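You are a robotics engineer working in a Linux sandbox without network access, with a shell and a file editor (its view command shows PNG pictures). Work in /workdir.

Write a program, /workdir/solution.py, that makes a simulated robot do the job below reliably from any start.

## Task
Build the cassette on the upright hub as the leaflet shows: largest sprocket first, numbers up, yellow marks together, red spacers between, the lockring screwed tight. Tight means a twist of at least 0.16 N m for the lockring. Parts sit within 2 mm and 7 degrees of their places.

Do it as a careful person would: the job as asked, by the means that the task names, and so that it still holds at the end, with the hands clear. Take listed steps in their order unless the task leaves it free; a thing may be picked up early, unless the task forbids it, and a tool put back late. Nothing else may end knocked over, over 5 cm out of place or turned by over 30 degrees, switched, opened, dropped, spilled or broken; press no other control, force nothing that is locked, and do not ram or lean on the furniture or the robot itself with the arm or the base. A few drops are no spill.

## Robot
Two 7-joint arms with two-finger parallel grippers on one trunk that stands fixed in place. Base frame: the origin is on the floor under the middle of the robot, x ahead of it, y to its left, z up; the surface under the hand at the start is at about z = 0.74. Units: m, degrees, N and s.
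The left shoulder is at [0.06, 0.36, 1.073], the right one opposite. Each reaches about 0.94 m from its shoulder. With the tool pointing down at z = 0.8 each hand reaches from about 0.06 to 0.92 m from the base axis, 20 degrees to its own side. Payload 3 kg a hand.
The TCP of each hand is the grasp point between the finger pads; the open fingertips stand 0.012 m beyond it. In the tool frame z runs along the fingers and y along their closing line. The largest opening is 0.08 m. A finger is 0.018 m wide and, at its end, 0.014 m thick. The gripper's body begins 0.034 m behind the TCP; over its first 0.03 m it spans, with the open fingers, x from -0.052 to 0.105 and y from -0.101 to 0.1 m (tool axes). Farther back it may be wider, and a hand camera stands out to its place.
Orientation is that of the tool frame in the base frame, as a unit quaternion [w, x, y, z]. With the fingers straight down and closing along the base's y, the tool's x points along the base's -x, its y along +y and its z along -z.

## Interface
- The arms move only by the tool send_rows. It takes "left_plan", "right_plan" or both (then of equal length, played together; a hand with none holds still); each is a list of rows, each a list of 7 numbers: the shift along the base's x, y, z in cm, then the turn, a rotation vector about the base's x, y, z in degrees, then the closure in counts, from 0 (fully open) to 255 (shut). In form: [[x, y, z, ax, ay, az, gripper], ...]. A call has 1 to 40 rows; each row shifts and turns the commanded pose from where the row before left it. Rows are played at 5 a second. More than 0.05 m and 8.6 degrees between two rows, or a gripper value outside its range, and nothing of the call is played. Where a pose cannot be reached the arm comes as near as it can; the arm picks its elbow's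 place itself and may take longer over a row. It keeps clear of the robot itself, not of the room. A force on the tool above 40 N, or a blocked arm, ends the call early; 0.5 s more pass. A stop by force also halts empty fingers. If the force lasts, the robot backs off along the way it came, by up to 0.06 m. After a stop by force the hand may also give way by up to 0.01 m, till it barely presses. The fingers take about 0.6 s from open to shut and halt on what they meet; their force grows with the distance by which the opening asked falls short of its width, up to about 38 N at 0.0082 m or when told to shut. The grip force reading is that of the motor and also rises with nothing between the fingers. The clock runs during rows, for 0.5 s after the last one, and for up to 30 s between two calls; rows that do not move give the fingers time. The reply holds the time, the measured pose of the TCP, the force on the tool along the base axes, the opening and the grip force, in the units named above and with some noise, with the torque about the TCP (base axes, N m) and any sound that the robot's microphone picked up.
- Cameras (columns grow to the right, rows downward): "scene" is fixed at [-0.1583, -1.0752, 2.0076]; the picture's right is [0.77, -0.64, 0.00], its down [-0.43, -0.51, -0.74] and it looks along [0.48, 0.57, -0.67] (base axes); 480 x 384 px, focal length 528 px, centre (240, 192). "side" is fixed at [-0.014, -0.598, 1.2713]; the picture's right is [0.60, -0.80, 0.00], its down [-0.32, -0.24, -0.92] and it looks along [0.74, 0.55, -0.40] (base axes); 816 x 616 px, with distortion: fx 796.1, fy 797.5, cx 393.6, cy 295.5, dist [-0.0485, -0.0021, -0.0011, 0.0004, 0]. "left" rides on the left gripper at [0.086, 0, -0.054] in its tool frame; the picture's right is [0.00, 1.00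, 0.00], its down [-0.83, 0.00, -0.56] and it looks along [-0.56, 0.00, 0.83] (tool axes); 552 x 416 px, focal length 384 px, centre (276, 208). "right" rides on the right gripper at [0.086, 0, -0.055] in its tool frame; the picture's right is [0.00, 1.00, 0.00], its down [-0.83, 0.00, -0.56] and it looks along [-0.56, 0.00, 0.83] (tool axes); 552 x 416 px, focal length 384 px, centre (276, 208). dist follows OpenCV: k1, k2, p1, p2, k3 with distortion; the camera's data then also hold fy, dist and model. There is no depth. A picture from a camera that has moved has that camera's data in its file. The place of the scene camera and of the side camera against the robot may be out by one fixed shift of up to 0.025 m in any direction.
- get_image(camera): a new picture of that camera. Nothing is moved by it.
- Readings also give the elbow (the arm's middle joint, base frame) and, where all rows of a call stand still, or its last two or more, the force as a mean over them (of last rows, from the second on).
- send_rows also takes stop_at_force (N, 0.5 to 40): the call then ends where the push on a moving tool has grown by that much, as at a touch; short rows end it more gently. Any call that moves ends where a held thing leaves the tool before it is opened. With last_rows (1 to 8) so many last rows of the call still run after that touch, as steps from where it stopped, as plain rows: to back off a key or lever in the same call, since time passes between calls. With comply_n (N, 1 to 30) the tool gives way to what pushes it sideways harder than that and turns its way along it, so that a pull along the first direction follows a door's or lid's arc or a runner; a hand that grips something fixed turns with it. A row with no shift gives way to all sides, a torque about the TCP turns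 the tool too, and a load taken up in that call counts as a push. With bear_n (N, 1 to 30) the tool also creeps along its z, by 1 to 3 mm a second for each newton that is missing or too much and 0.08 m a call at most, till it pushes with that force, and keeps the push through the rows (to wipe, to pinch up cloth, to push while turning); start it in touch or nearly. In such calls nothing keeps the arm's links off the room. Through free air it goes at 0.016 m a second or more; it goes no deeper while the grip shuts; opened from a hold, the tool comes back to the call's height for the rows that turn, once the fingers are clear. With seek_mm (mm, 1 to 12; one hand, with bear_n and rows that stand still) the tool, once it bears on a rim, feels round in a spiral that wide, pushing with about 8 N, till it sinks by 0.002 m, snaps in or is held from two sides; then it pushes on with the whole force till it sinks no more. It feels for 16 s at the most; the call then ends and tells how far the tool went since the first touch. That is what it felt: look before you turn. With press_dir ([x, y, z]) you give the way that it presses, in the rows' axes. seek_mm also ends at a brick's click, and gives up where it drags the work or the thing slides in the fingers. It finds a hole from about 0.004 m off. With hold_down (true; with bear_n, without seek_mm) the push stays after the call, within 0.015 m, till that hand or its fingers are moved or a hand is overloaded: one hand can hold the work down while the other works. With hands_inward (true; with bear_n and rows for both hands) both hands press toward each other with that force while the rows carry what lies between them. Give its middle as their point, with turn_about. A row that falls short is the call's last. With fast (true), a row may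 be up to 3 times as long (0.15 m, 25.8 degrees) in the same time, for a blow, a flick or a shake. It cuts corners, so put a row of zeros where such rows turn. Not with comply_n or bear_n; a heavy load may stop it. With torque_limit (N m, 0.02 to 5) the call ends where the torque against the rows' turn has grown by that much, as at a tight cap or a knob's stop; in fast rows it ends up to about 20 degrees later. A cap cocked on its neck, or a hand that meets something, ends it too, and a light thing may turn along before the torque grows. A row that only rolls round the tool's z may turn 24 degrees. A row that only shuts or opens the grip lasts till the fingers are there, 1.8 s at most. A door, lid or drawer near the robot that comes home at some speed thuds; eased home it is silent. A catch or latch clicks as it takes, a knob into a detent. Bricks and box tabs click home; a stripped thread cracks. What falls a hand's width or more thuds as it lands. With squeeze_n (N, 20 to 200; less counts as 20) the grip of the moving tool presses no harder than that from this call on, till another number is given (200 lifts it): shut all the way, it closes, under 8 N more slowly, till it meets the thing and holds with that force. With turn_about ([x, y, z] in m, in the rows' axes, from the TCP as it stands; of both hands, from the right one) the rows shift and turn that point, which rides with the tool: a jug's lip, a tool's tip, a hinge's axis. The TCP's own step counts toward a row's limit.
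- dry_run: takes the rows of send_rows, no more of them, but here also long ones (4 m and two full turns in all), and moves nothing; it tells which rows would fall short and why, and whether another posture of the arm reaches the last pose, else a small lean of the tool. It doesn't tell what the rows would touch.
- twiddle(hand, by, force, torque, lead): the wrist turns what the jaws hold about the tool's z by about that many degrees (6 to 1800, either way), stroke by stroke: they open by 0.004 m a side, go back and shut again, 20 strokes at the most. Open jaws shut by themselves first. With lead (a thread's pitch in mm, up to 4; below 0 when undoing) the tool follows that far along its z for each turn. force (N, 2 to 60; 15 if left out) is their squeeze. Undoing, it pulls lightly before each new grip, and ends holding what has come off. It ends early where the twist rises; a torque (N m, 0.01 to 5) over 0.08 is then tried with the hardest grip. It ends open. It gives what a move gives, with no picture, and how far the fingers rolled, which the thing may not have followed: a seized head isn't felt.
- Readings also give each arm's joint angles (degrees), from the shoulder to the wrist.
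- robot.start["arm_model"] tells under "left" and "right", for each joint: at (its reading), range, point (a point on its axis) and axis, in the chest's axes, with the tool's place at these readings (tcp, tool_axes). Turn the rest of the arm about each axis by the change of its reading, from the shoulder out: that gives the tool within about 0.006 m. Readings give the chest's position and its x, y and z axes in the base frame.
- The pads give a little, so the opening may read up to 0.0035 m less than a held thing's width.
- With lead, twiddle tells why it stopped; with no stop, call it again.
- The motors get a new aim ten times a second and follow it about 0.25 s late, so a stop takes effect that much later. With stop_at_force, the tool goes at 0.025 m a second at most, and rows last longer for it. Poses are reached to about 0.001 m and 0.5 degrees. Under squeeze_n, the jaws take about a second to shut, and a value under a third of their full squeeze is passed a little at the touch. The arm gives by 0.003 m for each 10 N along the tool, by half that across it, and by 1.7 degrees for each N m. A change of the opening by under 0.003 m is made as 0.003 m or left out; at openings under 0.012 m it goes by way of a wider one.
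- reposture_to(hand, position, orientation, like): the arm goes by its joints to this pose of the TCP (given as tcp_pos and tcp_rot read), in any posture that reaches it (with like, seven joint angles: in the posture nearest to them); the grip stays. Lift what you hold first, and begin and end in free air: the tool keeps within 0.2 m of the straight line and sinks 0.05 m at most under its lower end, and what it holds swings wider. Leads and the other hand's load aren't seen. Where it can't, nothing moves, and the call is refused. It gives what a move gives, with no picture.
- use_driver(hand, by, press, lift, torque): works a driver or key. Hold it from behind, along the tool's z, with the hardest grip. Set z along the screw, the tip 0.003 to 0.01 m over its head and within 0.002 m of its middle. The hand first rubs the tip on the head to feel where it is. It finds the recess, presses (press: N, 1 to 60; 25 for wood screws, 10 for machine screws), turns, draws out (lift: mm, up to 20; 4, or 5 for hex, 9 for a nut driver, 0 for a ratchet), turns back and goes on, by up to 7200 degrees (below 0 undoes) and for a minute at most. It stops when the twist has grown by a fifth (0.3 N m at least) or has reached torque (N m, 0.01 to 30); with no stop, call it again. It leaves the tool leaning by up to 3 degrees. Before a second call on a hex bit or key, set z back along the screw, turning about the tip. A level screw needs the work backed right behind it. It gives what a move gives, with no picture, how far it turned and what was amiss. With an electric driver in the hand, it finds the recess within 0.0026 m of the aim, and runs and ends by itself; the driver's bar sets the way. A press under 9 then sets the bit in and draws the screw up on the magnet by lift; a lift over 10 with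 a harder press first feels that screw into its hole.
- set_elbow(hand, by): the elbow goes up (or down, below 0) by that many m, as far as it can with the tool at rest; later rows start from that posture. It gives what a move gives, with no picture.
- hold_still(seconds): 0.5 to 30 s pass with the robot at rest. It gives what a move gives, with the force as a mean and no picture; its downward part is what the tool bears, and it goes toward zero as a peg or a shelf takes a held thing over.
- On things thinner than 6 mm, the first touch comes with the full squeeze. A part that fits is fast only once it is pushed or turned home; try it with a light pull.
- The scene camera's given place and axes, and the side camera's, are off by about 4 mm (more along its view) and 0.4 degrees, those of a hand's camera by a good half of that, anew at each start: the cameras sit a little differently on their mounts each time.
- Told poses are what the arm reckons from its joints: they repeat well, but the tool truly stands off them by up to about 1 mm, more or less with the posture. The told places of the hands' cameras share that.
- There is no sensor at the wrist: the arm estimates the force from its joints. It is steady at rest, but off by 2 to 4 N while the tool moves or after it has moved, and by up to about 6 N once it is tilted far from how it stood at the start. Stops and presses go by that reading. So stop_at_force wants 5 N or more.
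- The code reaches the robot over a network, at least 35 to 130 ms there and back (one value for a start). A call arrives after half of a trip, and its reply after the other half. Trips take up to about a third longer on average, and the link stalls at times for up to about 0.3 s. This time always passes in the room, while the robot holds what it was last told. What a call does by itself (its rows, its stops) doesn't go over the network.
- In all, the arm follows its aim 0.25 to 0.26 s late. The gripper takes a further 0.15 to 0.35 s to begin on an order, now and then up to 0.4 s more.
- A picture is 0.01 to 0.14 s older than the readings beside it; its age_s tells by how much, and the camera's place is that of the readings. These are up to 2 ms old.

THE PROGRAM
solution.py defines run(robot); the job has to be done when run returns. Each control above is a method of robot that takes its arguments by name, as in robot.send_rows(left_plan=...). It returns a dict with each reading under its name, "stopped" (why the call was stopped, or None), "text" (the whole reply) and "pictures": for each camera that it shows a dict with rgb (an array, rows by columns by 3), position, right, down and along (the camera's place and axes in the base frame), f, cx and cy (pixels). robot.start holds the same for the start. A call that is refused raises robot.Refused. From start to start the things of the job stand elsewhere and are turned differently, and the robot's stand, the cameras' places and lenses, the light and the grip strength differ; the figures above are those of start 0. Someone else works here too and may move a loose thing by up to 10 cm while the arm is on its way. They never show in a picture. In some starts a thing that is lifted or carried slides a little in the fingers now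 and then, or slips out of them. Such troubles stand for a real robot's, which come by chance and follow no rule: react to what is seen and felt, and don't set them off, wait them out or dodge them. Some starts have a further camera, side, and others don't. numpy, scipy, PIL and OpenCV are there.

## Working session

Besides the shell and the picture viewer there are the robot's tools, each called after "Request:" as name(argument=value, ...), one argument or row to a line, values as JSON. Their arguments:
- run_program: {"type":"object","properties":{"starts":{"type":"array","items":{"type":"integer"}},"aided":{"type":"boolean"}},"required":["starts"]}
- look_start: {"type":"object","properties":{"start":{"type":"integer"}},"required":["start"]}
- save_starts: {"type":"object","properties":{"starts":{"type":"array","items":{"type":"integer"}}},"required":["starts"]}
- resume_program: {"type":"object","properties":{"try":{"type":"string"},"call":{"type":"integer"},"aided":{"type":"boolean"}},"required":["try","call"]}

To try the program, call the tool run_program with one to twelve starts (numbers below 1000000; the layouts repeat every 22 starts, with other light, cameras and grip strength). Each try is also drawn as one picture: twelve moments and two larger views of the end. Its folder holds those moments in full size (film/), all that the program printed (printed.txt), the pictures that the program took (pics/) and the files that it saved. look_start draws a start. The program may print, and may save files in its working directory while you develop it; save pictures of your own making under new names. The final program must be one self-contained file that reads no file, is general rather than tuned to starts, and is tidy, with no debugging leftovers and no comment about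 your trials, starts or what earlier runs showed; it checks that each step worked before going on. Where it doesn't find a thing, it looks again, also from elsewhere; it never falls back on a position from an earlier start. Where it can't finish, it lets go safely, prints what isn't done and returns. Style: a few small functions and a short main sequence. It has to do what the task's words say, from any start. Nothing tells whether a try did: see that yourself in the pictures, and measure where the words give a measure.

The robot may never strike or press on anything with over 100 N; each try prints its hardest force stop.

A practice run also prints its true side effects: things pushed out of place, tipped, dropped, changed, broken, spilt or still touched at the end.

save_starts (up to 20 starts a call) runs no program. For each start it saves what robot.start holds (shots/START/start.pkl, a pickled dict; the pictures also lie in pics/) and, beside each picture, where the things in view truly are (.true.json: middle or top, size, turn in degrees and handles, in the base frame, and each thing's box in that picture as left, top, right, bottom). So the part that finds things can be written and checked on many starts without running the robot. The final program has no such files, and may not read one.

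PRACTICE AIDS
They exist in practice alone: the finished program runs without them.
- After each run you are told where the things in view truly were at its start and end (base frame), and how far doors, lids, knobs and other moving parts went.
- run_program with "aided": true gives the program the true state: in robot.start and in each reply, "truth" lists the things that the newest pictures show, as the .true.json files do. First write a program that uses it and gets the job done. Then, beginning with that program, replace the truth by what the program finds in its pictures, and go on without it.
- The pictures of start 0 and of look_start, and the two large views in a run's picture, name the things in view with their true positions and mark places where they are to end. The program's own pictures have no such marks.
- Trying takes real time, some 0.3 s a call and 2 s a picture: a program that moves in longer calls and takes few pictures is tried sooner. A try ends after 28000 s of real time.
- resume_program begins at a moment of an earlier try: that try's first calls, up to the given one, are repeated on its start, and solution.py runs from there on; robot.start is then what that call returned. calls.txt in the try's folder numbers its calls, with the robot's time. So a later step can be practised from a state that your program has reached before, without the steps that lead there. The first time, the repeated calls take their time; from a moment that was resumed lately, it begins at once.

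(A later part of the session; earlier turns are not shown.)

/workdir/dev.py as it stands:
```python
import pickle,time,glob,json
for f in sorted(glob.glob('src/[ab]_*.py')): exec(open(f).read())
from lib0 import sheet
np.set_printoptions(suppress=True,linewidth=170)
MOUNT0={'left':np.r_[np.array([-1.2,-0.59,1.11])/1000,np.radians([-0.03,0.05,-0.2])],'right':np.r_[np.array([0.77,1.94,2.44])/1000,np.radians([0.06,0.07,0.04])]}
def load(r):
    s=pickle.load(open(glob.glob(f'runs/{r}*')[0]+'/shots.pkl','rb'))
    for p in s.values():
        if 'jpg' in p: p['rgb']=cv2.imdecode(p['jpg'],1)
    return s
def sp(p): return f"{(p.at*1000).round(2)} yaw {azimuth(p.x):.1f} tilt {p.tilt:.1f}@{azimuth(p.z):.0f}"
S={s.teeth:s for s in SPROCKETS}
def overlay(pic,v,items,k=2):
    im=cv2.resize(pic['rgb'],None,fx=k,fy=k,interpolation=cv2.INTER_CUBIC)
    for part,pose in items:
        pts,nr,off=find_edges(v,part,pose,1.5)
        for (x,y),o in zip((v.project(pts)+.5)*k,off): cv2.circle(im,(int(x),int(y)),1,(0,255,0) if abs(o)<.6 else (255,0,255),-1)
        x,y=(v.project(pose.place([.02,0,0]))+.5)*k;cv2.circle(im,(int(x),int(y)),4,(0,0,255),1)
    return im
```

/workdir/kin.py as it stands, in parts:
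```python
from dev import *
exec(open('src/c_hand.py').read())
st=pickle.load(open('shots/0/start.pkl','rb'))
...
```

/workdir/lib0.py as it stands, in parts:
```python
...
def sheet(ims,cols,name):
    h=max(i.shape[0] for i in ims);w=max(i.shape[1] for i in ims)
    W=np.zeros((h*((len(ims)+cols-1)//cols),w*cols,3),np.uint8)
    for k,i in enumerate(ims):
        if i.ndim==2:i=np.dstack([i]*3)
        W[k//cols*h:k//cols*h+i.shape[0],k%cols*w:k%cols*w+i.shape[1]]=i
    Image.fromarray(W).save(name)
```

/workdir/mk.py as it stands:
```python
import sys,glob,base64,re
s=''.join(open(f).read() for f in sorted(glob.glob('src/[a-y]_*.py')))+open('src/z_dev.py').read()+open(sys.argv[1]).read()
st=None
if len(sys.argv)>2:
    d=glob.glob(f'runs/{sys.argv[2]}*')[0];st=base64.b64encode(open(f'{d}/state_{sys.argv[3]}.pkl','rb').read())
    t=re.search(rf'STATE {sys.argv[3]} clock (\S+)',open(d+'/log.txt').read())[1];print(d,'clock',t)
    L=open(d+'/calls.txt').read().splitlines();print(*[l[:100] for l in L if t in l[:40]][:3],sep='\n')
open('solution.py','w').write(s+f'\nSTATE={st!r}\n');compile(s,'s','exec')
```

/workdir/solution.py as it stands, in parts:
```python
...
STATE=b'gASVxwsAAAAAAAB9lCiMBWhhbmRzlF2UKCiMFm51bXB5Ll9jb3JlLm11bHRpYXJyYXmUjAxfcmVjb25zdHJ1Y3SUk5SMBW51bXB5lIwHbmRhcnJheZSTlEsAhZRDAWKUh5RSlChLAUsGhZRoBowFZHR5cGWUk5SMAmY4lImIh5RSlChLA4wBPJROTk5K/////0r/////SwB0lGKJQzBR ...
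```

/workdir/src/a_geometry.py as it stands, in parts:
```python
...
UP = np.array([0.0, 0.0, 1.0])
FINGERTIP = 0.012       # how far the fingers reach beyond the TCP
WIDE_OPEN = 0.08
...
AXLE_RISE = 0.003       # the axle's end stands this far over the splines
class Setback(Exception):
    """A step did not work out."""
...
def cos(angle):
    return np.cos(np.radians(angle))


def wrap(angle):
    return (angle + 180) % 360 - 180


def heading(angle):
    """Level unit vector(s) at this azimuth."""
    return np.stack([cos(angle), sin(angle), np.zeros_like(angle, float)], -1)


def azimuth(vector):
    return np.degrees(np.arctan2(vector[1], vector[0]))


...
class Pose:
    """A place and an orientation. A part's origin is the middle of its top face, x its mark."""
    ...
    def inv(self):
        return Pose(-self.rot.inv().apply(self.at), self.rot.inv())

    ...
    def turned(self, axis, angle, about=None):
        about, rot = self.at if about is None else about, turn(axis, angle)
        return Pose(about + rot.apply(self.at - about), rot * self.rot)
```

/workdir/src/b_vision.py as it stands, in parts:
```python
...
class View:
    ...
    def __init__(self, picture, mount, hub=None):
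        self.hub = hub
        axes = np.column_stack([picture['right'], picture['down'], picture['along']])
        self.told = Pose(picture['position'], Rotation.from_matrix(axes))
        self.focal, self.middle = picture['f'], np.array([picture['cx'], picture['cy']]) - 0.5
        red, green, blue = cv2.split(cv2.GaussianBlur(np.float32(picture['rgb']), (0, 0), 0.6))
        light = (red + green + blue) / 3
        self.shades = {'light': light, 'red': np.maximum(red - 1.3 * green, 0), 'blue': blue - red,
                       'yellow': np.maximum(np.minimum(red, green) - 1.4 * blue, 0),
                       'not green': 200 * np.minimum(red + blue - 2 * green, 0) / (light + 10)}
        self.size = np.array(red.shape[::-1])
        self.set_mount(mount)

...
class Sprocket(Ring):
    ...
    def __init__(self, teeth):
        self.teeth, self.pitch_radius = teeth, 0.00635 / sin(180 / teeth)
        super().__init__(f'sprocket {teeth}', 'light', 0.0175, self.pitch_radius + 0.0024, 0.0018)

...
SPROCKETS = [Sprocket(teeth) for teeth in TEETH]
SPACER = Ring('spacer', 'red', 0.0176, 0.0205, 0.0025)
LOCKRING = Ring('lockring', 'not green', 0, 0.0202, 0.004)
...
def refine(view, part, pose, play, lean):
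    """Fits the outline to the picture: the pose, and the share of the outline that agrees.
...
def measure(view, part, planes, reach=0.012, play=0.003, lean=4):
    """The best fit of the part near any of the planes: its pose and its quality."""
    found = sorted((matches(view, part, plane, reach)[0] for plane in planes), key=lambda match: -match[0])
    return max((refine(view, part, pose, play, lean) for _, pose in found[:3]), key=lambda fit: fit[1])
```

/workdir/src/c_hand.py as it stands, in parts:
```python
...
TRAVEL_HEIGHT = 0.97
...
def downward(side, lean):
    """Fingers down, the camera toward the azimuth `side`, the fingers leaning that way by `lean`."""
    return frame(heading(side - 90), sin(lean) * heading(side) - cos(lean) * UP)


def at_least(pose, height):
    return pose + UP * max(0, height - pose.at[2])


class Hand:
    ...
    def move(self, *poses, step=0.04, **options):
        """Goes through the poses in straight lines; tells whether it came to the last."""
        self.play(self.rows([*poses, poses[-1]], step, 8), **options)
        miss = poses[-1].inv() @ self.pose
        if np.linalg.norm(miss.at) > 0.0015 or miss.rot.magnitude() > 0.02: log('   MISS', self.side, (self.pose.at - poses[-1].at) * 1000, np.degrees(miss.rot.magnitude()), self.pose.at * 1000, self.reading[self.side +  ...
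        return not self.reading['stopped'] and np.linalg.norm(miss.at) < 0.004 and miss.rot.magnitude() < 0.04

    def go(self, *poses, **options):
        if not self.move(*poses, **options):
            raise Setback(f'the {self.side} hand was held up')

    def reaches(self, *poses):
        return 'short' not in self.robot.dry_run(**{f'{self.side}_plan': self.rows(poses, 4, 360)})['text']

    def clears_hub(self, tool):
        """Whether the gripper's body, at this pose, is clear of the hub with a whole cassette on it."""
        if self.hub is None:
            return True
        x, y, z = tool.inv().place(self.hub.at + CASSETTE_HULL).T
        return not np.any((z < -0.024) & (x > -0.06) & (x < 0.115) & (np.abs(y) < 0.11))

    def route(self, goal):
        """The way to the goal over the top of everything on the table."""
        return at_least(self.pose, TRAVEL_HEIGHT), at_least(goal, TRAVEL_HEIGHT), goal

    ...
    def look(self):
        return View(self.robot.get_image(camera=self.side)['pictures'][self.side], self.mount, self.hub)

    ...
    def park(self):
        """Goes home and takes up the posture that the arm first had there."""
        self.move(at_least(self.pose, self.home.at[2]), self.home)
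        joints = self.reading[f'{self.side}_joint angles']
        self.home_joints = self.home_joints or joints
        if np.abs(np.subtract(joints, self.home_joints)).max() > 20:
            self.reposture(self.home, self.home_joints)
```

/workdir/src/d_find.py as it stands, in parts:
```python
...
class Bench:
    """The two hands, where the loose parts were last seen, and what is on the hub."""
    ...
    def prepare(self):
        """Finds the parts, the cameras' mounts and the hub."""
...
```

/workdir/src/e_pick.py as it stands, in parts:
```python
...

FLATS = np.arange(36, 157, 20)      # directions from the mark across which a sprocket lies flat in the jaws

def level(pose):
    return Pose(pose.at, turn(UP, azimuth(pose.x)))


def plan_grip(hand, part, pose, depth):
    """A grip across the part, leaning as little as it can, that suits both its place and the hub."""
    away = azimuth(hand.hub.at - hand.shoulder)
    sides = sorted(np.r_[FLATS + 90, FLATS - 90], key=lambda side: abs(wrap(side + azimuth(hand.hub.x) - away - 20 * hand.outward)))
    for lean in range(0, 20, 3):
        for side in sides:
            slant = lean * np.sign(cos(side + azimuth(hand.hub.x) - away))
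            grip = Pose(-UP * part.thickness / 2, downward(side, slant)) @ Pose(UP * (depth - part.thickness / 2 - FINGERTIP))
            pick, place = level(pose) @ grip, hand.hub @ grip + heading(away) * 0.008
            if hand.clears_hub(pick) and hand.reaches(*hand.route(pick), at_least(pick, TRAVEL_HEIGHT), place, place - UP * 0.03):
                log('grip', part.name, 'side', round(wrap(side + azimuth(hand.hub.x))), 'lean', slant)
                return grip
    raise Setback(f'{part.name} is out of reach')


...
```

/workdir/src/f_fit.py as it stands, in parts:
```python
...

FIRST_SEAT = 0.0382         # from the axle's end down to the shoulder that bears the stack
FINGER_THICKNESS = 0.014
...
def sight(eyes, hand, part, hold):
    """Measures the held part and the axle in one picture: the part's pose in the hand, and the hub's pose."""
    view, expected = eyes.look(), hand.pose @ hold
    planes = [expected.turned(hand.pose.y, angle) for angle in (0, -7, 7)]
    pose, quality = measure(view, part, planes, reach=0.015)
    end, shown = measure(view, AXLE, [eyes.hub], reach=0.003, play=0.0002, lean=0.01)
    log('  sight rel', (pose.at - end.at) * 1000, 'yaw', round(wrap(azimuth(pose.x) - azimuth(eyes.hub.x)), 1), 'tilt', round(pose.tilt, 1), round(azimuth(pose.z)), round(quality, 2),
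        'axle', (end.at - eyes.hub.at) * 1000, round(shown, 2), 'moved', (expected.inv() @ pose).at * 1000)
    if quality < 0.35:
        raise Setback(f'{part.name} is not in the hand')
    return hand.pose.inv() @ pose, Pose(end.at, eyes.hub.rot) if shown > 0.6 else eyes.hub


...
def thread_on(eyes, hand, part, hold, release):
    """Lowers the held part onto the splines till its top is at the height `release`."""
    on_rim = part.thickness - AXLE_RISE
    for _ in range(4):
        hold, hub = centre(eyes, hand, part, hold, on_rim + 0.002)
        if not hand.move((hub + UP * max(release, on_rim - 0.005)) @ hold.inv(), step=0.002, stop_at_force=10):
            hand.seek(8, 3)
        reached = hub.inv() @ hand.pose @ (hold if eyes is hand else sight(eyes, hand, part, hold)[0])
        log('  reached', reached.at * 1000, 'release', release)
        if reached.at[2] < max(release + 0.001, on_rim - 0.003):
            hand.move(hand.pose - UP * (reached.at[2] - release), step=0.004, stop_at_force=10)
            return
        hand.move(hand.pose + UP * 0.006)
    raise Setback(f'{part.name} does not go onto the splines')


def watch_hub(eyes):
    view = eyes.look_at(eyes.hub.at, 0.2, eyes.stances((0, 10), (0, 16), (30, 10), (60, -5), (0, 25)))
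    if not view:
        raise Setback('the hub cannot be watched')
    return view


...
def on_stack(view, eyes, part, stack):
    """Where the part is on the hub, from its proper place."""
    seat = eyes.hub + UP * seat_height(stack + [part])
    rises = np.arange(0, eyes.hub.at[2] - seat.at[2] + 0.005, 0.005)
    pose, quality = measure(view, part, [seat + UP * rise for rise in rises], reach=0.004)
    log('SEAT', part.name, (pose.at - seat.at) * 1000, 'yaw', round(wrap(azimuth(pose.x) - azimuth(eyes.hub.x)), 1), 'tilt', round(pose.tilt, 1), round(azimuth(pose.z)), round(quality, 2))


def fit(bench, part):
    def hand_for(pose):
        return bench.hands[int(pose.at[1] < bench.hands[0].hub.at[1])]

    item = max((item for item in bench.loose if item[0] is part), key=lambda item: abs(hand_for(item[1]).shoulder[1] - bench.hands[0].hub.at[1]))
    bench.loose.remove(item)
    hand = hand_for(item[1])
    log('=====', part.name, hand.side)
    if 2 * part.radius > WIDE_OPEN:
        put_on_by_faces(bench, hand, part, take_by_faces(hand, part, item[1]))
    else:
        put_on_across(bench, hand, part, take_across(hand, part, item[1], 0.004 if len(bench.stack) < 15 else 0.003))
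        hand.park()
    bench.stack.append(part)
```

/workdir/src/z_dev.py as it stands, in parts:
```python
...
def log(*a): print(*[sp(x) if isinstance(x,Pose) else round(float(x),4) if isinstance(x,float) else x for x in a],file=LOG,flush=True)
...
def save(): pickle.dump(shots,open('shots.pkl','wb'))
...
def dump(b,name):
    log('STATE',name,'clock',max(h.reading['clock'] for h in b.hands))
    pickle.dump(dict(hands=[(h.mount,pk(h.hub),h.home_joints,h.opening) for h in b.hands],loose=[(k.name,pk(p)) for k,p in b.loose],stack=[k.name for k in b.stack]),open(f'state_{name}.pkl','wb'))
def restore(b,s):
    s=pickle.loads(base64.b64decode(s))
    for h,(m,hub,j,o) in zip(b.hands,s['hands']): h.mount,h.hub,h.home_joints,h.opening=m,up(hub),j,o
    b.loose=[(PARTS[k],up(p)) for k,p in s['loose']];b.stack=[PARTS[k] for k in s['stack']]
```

View /workdir/v/a.png

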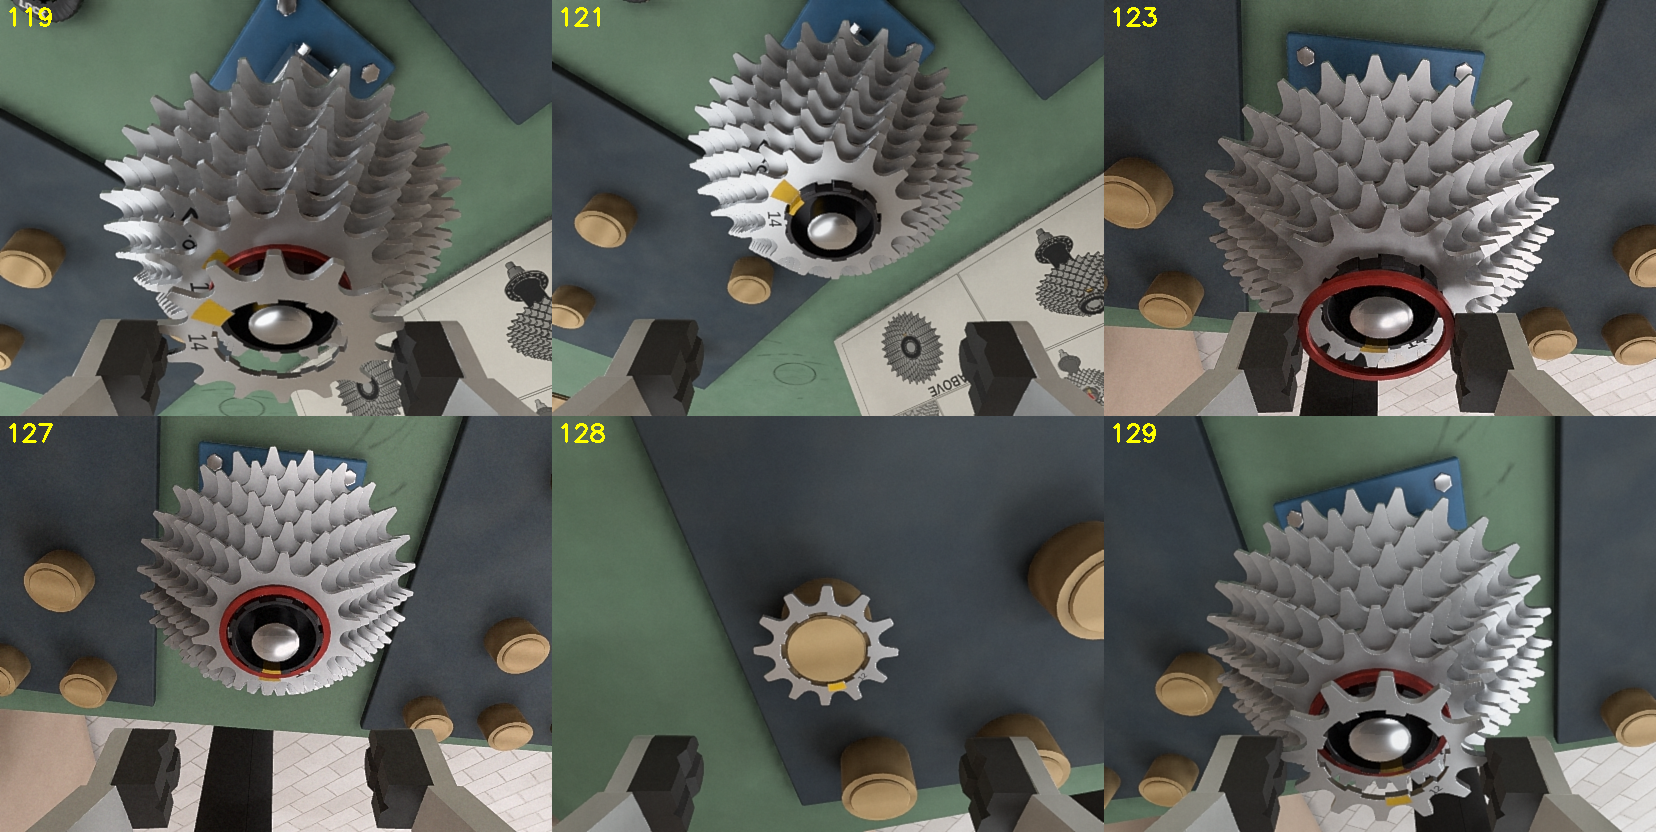

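```bash
cd /workdir; cat > x4.py <<'EOF'
def run(robot):
  try:
    b=Bench(robot);restore(b,STATE)
    for h in b.hands:h.park()
    hand=b.hands[0]
    sps=sorted([p for k,p in b.loose if k is SPACER and p.at[1]>0],key=lambda p:p.at[1])
    for sp_,lean in zip(sps[1:],(0,9,15)):
      pose=Pose(sp_.at,hand.hub.rot)
      g=Pose([0,0,0],downward(166,0))@Pose(UP*-FINGERTIP)
      hand.opening=.057
      hand.go(*hand.route(pose@g+UP*.05))
      pose,q=measure(hand.look(),SPACER,[pose],reach=.02);log(pose,q)
      pose=Pose([pose.at[0],pose.at[1],.7777],hand.hub.rot)
      for side in (166,172,180,186):
       for depth in (10,8,6,5,4,3.2) if side==166 else (5,):
        grip=Pose(-UP*.00125,downward(side,-lean))@Pose(UP*(depth/1000-.00125-FINGERTIP))
        goal=pose@grip
        hand.go(goal+UP*.004,goal,step=.004)
        out=[]
        for o in (.039,0):
            hand.grip(o,squeeze_n=200);hand.grip(o);out+=[hand.width*1000,hand.reading['left_finger_force']]
        if depth in(5,):hand.look()
        log('lean',lean,'side',side,'depth',depth,'miss',(hand.pose.at-goal.at)*1000,*out)
        hand.grip(.05)
      hand.go(hand.pose+UP*.05)
  finally: save()
EOF
python mk.py x4.py 022_start4 0
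```

```text
runs/022_start4 clock 173.3
119 173.3 s send_rows
```

Request:
run_program(
  starts=[4],
)

```text
start 4: the program ran to its end; ended at 360 s after 185 calls; force stops 0; side effects: none; picture: runs/024_start4/film.png
truly, at the start (base frame, m): cassette sprocket middle [0.827, 0.265, 0.775], turned -70.0 degrees; cassette sprocket middle [0.822, 0.105, 0.775], turned -70.0 degrees; cassette sprocket middle [0.703, 0.297, 0.775], turned -91.0 degrees; cassette sprocket middle [0.7, 0.191, 0.775], turned -107.0 degrees; cassette sprocket middle [0.697, 0.079, 0.775], turned -123.0 degrees; spacer ring middle [0.605, 0.295, 0.775], turned -92.0 degrees; spacer ring middle [0.603, 0.22, 0.775], turned -92.0 degrees; spacer ring middle [0.601, 0.145, 0.775], turned -92.0 degrees; spacer ring middle [0.598, 0.07, 0.775], turned -92.0 degrees; cassette sprocket middle [0.82, -0.233, 0.775], turned -91.0 degrees; cassette sprocket middle [0.84, -0.391, 0.775], turned -89.0 degrees; cassette sprocket middle [0.692, -0.259, 0.775], turned -115.0 degrees; cassette sprocket middle [0.715, -0.397, 0.775], turned -114.0 degrees; spacer ring middle [0.595, -0.228, 0.775], turned -83.0 degrees; spacer ring middle [0.604, -0.302, 0.775], turned -83.0 degrees; spacer ring middle [0.614, -0.377, 0.775], turned -83.0 degrees
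truly, at the end (base frame, m): cassette sprocket middle [0.828, 0.266, 0.775], turned -71.0 degrees; cassette sprocket middle [0.822, 0.106, 0.775], turned -70.0 degrees; cassette sprocket middle [0.704, 0.298, 0.775], turned -91.0 degrees; cassette sprocket middle [0.7, 0.192, 0.775], turned -107.0 degrees; cassette sprocket middle [0.696, 0.08, 0.775], turned -123.0 degrees; spacer ring middle [0.604, 0.295, 0.775], turned -74.0 degrees; spacer ring middle [0.601, 0.206, 0.767], turned -60.0 degrees; spacer ring middle [0.601, 0.147, 0.775], turned -90.0 degrees; spacer ring middle [0.598, 0.071, 0.775], turned -92.0 degrees; cassette sprocket middle [0.82, -0.233, 0.775], turned -91.0 degrees; cassette sprocket middle [0.84, -0.391, 0.775], turned -89.0 degrees; cassette sprocket middle [0.692, -0.259, 0.775], turned -115.0 degrees; cassette sprocket middle [0.715, -0.397, 0.775], turned -114.0 degrees; spacer ring middle [0.595, -0.228, 0.775], turned -83.0 degrees; spacer ring middle [0.604, -0.302, 0.775], turned -83.0 degrees; spacer ring middle [0.614, -0.377, 0.775], turned -83.0 degrees
```

```bash
cd /workdir; cat runs/024*/log.txt | cut -c1-200
```

```text
[0][601.11 145.28 778.61] yaw -179.5 tilt 0.5@-173 0.825
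lean 0 side 166 depth 10 miss [ 0.59 -0.08 -0.3 ] 39.5 17.2 39.3 34.8
lean 0 side 166 depth 8 miss [-0.71  0.02  0.1 ] 39.7 17.1 39.5 34.8
lean 0 side 166 depth 6 miss [ 0.49 -0.08 -0.1 ] 39.3 35.3 39.3 34.8
[1]lean 0 side 166 depth 5 miss [-0.11 -0.18 -0.2 ] 39.7 17.1 39.3 34.4
   left t=68.8 [601.  145.  785.7] F[-0.7, -1.1, 1.0] w0.0393   stopped in row 5 (left hand): the held thing left the tool
lean 0 side 166 depth 4 miss [-0.11 -0.28  0.  ] 39.3 34.8 39.1 34.9
   left t=79.7 [600.8 145.  787. ] F[-1.3, -0.6, 1.0] w0.0391   stopped in row 3 (left hand): the held thing left the tool
lean 0 side 166 depth 3.2 miss [-0.31 -0.28  0.5 ] 39.1 34.4 39.1 34.2
[2]lean 0 side 172 depth 5 miss [0.29 0.02 0.2 ] 40.1 18.1 39.9 34.8
[3]lean 0 side 180 depth 5 miss [ 0.09 -0.38  0.2 ] 40.5 17.3 40.1 34.8
[4]lean 0 side 186 depth 5 miss [ 0.19  0.32 -0.3 ] 40.1 17.3 39.9 34.9
[5][603.75 220.8  778.89] yaw -179.5 tilt 0.6@175 0.85
lean 9 side 166 depth 10 miss [-0.24 -0.38 -0.46] 39.3 35.1 39.3 34.9
lean 9 side 166 depth 8 miss [ 0.06 -0.41  0.86] 39.7 17.7 39.5 35.0
   left t=159.5 [604.2 220.2 783.8] F[-1.2, -0.3, 0.4] w0.0391   stopped in row 4 (left hand): the held thing left the tool
lean 9 side 166 depth 6 miss [-0.65 -0.24  0.19] 39.1 34.2 39.1 35.1
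[6]lean 9 side 166 depth 5 miss [-0.2 -0.7 -0.3] 39.1 0.0 38.0 36.2
lean 9 side 166 depth 4 miss [-0.45 -0.66 -0.29] 39.1 0.0 38.0 35.8
lean 9 side 166 depth 3.2 miss [1.03 0.56 3.22] 39.3 0.9 1.7 36.0
   MISS left [-0.83 -0.53 -3.  ] 0.4489 [604.2 220.1 781.6] [15.9, 33.6, -1.7, 116.3, 3.3, 39.2, -176.2]
[7]lean 9 side 172 depth 5 miss [-0.73 -0.13 -3.  ] 39.3 0.6 38.2 35.8
[8]lean 9 side 180 depth 5 miss [ 0.26 -0.21  0.2 ] 39.5 1.0 38.4 35.7
[9]lean 9 side 186 depth 5 miss [ 0.07 -0.05 -0.3 ] 39.5 0.0 38.0 36.2
[10][606.51 296.   778.79] yaw -179.5 tilt 0.2@165 0.8083
lean 15 side 166 depth 10 miss [-0.03 -0.2  -0.59] 39.7 17.6 39.3 35.0
lean 15 side 166 depth 8 miss [-0.73 -0.28 -0.22] 39.7 17.4 39.5 34.8
   left t=278.9 [608.5 295.2 783.6] F[-0.9, -3.4, -0.2] w0.0391   stopped in row 7 (left hand): the held thing left the tool
lean 15 side 166 depth 6 miss [ 0.16 -0.36  0.15] 39.1 33.8 39.1 34.4
   left t=290.2 [608.3 295.  784.3] F[-0.4, -0.8, -0.4] w0.0389   stopped in row 4 (left hand): the held thing left the tool
[11]lean 15 side 166 depth 5 miss [-0.29 -0.5  -0.12] 38.9 33.8 38.9 34.2
lean 15 side 166 depth 4 miss [ 0.26 -0.24 -0.58] 39.5 2.9 38.0 36.4
lean 15 side 166 depth 3.2 miss [-0.24 -0.29  0.24] 39.1 0.2 38.0 36.5
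[12]lean 15 side 172 depth 5 miss [ 0.27 -0.02 -0.02] 39.5 1.6 38.2 31.9
   left t=338.8 [608.8 296.2 784.5] F[-1.1, -0.9, -0.7] w0.0389   stopped in row 3 (left hand): the held thing left the tool
[13]lean 15 side 180 depth 5 miss [0.15 0.18 0.08] 38.9 33.9 38.9 33.7
[14]lean 15 side 186 depth 5 miss [ 0.17 -0.14  0.38] 39.9 18.1 39.7 34.6
```

```bash
cd /workdir; python - <<'EOF'
from dev import *
s=load('024')
ims=[]
for k in (1,2,3,4,6,7,11,12,13,14):
    im=cv2.resize(s[k]['rgb'][236:416,156:396],None,fx=2,fy=2,interpolation=cv2.INTER_CUBIC);cv2.putText(im,str(k),(5,25),0,.8,(255,255,0),2);ims.append(im)
sheet(ims,3,'v/a.png')
EOF
```

```text
(no output)
```

View /workdir/v/a.png

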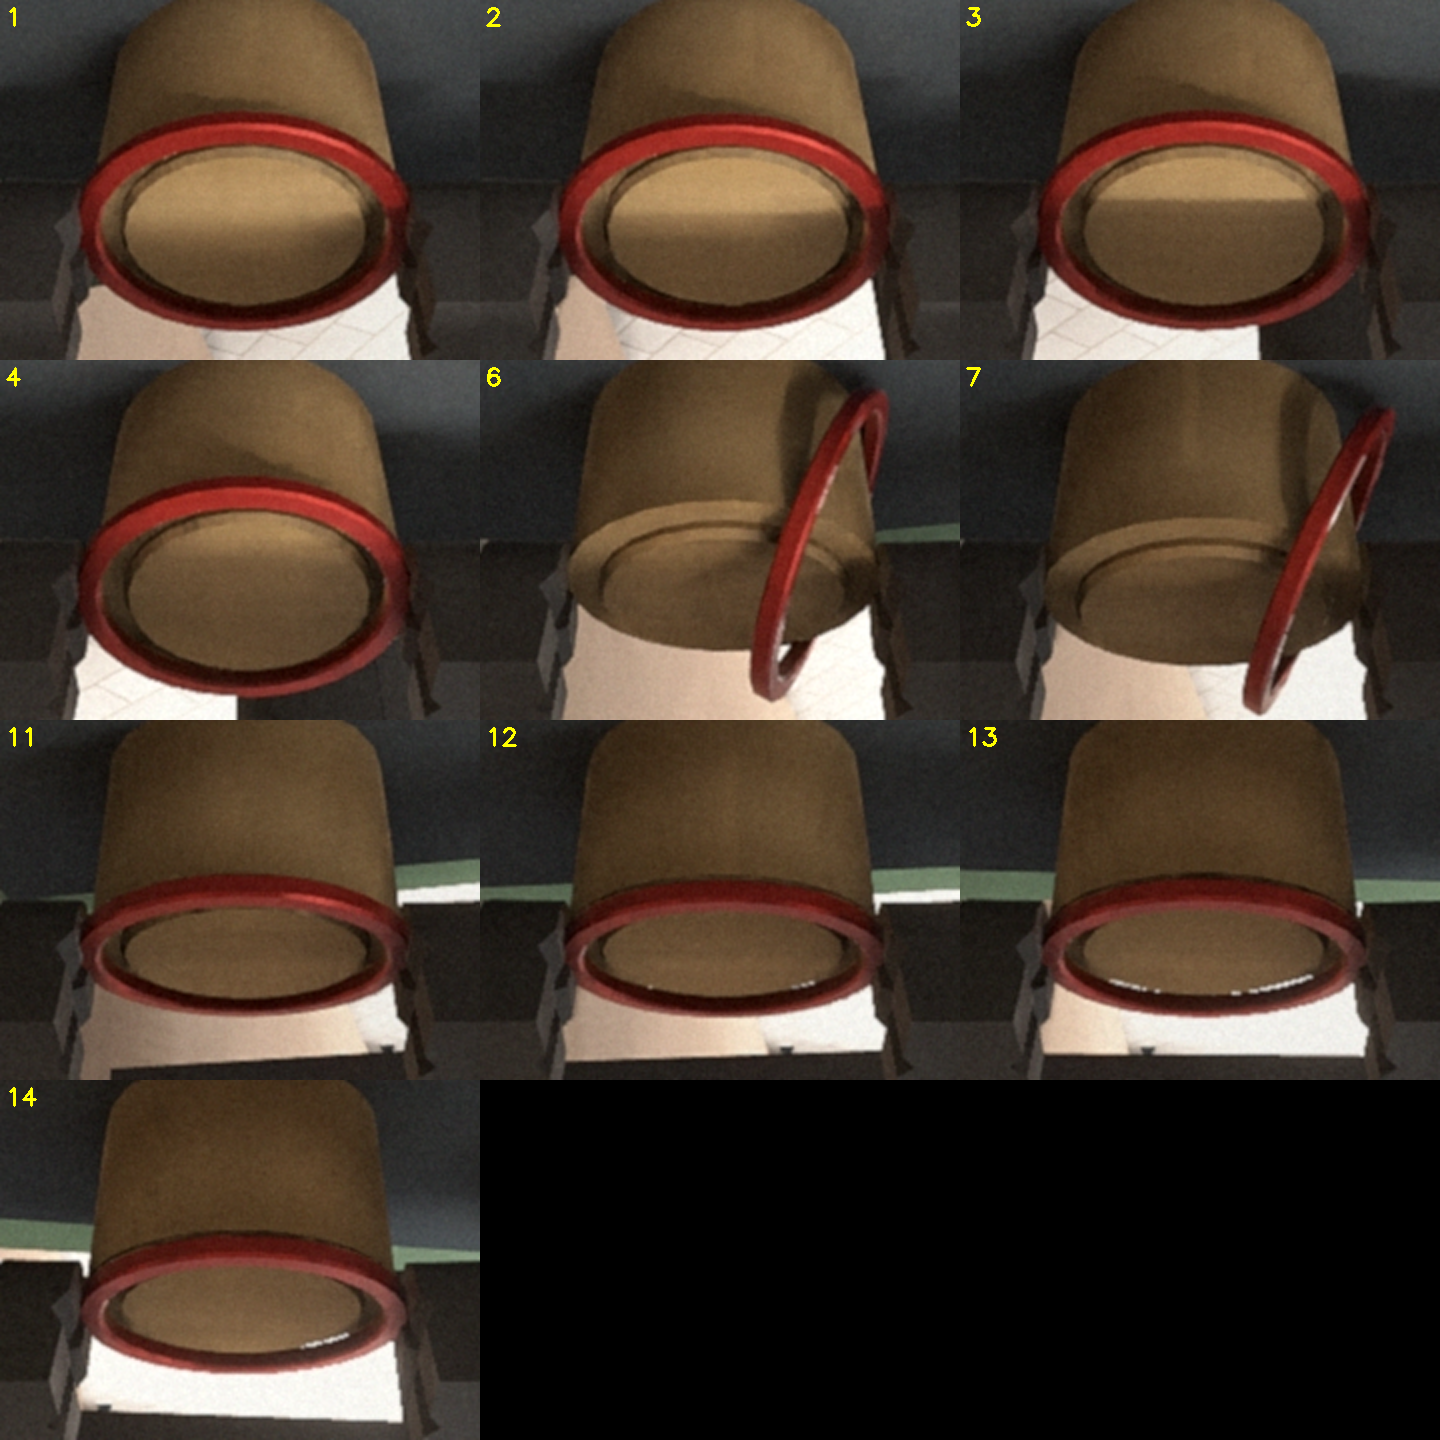

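```bash
cd /workdir; python - <<'EOF'
from dev import *
ims=[]
for r,ks in (('022_start4',(44,55,68)),('022_start0',(49,99,123))):
  s=load(r)
  for k in ks:
    im=cv2.resize(s[k]['rgb'][256:416,186:366],None,fx=3,fy=3,interpolation=cv2.INTER_CUBIC);im=np.uint8(255*(im/255)**.6);cv2.putText(im,str(k),(5,25),0,.8,(255,255,0),2);ims.append(im)
sheet(ims,3,'v/a.png')
EOF
```

```text
(no output)
```

View /workdir/v/a.png

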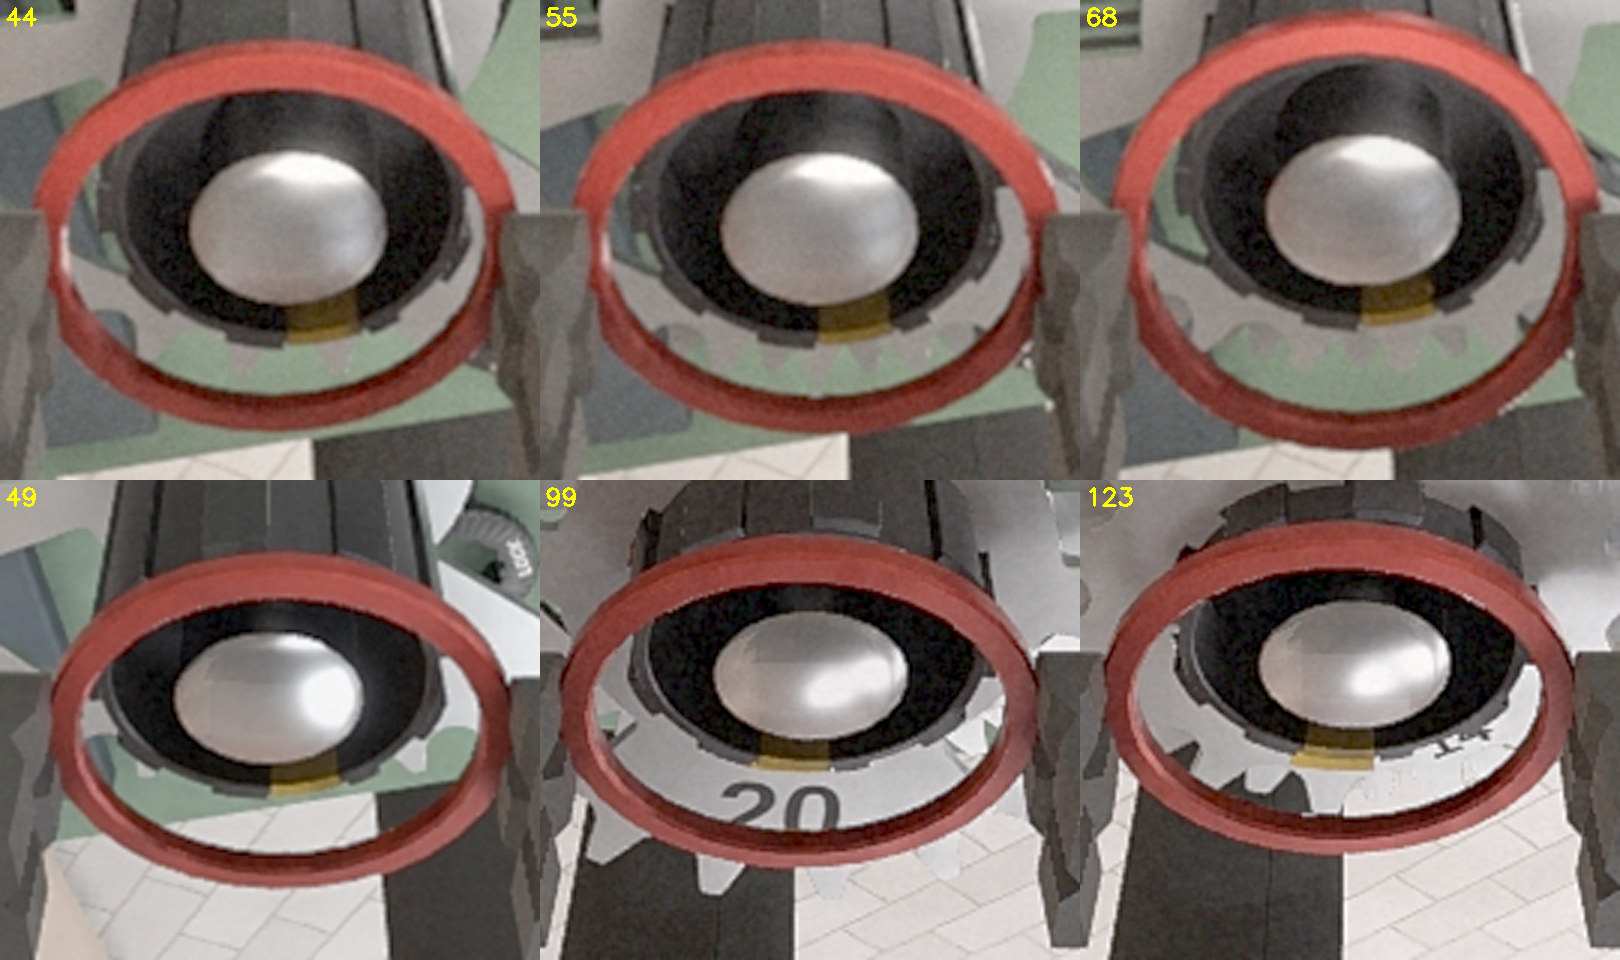

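```bash
cd /workdir; python - <<'EOF'
import re
def sub(f,a,b):
    s=open(f).read();assert s.count(a)==1,(f,a,s.count(a));open(f,'w').write(s.replace(a,b))
B,C,E,F='src/b_vision.py','src/c_hand.py','src/e_pick.py','src/f_fit.py'
sub(B,"self.pitch_radius + 0.0024, 0.0018)","self.pitch_radius + 0.0024, 0.0016)")
sub(B,"0.0176, 0.0205, 0.0025)","0.0176, 0.0205, 0.00256)")
sub(B,"self.shades = {'light': light, 'red'","self.shades = {'light': light, 'dark': -light, 'red'")
sub(B,"""for _, pose in found[:3]), key=lambda fit: fit[1])
""","""for _, pose in found[:3]), key=lambda fit: fit[1])


def follow(view, part, expected, reach):
    \"\"\"Like measure, for a part that is most likely just where the first plane puts it.\"\"\"
    near, far = refine(view, part, expected[0], 0.003, 4), measure(view, part, expected, reach)
    return near if near[1] > far[1] + 0.05 else far
""")
sub(C,"self.move(at_least(self.pose, self.home.at[2]), self.home)","self.move(at_least(self.pose, TRAVEL_HEIGHT))\n        self.move(self.home)")
sub(F,"FIRST_SEAT = 0.0382","FIRST_SEAT = 0.0378")
sub(F,"measure(view, part, planes, reach=0.015)","follow(view, part, planes, 0.015)")
sub(F,"measure(view, part, [seat + UP * rise for rise in rises], reach=0.004)","follow(view, part, [seat + UP * rise for rise in rises], 0.004)")
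sub(F,"(hub + UP * max(release, on_rim - 0.005))","(hub + UP * (on_rim - 0.005))")
sub(F,"take_across(hand, part, item[1], 0.004 if len(bench.stack) < 15 else 0.003)","take_across(hand, part, item[1])")
s=open(E).read()
s=s[:s.index('def plan_grip')]+'''def grip_depth(part, lean):
    """How far under the part's top face the fingertips go."""
    if isinstance(part, Sprocket):
        return 0.0035
    return 0.0047 + 0.00015 * lean


def plan_grip(hand, part, pose):
    """A grip across the part, leaning as little as it can, that suits both its place and the hub."""
    away = azimuth(hand.hub.at - hand.shoulder)
    sides = sorted(np.r_[FLATS + 90, FLATS - 90], key=lambda side: abs(wrap(side + azimuth(hand.hub.x) - away - 20 * hand.outward)))
    for lean in range(0, 20, 3):
        for side in sides:
            slant = lean * np.sign(cos(side + azimuth(hand.hub.x) - away))
            grip = (Pose(-UP * part.thickness / 2, downward(side, slant))
                    @ Pose(UP * (grip_depth(part, lean) - part.thickness / 2 - FINGERTIP)))
            pick, place = level(pose) @ grip, hand.hub @ grip + heading(away) * 0.008
            if hand.clears_hub(pick) and hand.reaches(*hand.route(pick), at_least(pick, TRAVEL_HEIGHT), place, place - UP * 0.03):
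                log('grip', part.name, 'side', round(wrap(side + azimuth(hand.hub.x))), 'lean', slant)
                return grip
    raise Setback(f'{part.name} is out of reach')


def take_across(hand, part, pose):
    """Picks a part up by its rim; gives its pose in the hand."""
    if not isinstance(part, Sprocket):
        pose = Pose(pose.at, hand.hub.rot)
    grip, wide = plan_grip(hand, part, pose), min(2 * part.radius + 0.016, WIDE_OPEN)
    hand.opening = wide
    hand.go(*hand.route(level(pose) @ grip + UP * 0.05))
    pose, quality = measure(hand.look(), part, [pose], reach=0.02, play=0.0003 if part is LOCKRING else 0.003)
    log('take', part.name, pose, quality)
    if quality < 0.55:
        raise Setback(f'{part.name} is not where it was')
    goal = level(pose) @ grip
    hand.go(goal + UP * 0.008, step=0.02)
    for _ in range(3):
        hand.go(goal, step=0.002, stop_at_force=10)
        hand.grip(0, squeeze_n=200)
        log('  miss', (hand.pose.at - goal.at) * 1000, 'gripped', hand.width)
        if part is not SPACER or hand.width > POST_WIDTH:
            break
        hand.grip(wide)
        goal = goal.turned(UP, 10, pose.at) - UP * 0.001
    else:
        raise Setback('the fingers took the post, not the spacer')
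    hand.go(goal + UP * 0.01, goal + UP * 0.03, step=0.005)
    log('  width', hand.width)
    if abs(hand.width - 2 * part.radius) > 0.005:
        raise Setback(f'{part.name} did not come with the hand')
    return (Pose(pose.at, goal.rot * grip.rot.inv()).inv() @ goal).inv()


'''
s=s.replace("FLATS = np","POST_WIDTH = 0.0386                 # an opening under this means that the jaws are on a post\nFLATS = np")
open(E,'w').write(s)
EOF
cat > x2.py <<'EOF'
def tw(hand,**k):
    r=hand.reading=hand.robot.twiddle(hand=hand.side,**k);t=r['text']
    log('TW',k,hand.pose,r[hand.side+'_joint angles'][6],hand.width,r['clock'],'|',r['stopped'],'|',{k:v for k,v in r.items() if not k.startswith(('left','right','text','chest','clock','stopped'))})
    return r
def lock(b):
    global VERBOSE
    pose=[p for k,p in b.loose if k is LOCKRING][0]
    hand=b.hands[int(b.hands[0].hub.at[1]<0)];hub=hand.hub
    hold=take_across(hand,LOCKRING,pose)
    hand.look()
    hand.go(*hand.route((hub+UP*.013)@hold.inv()));hand.look()
    VERBOSE=True
    hand.move((hub+UP*.008)@hold.inv(),step=.002);hand.look()
    hand.move((hub+UP*.000)@hold.inv(),step=.001,stop_at_force=8);log('ring',hub.inv()@hand.pose@hold);hand.look()
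    hand.grip(.05);hand.go(hand.pose+UP*.05);hand.look()
    floor=-AXLE_RISE+.0008
    for k in range(8):
        goal=Pose(hub.at+UP*(FINGERTIP+max(floor+.001,.0022-.001*k)),downward(120*hand.outward,0))
        if k==0: hand.go(goal+UP*.03)
        hand.go(goal,step=.01)
        r=tw(hand,by=360,force=20,torque=.25,lead=1);hand.look()
        if r['stopped']: log(r['text']);break
    hand.grip(.05);hand.go(hand.pose+UP*.05);hand.look();watch_hub(hand);hand.park()
def run(robot):
  try:
    b=Bench(robot)
    if STATE: restore(b,STATE)
    else: b.prepare()
    order=[p for s in SPROCKETS for p in(s,SPACER)][:-1]
    for part in order[len(b.stack):]:
        dump(b,len(b.stack));fit(b,part)
    dump(b,len(b.stack));lock(b)
  except Setback as e: log('SETBACK',e);print(e);[h.look() for h in b.hands]
  finally: save()
EOF
python mk.py x2.py
```

```text
(no output)
```

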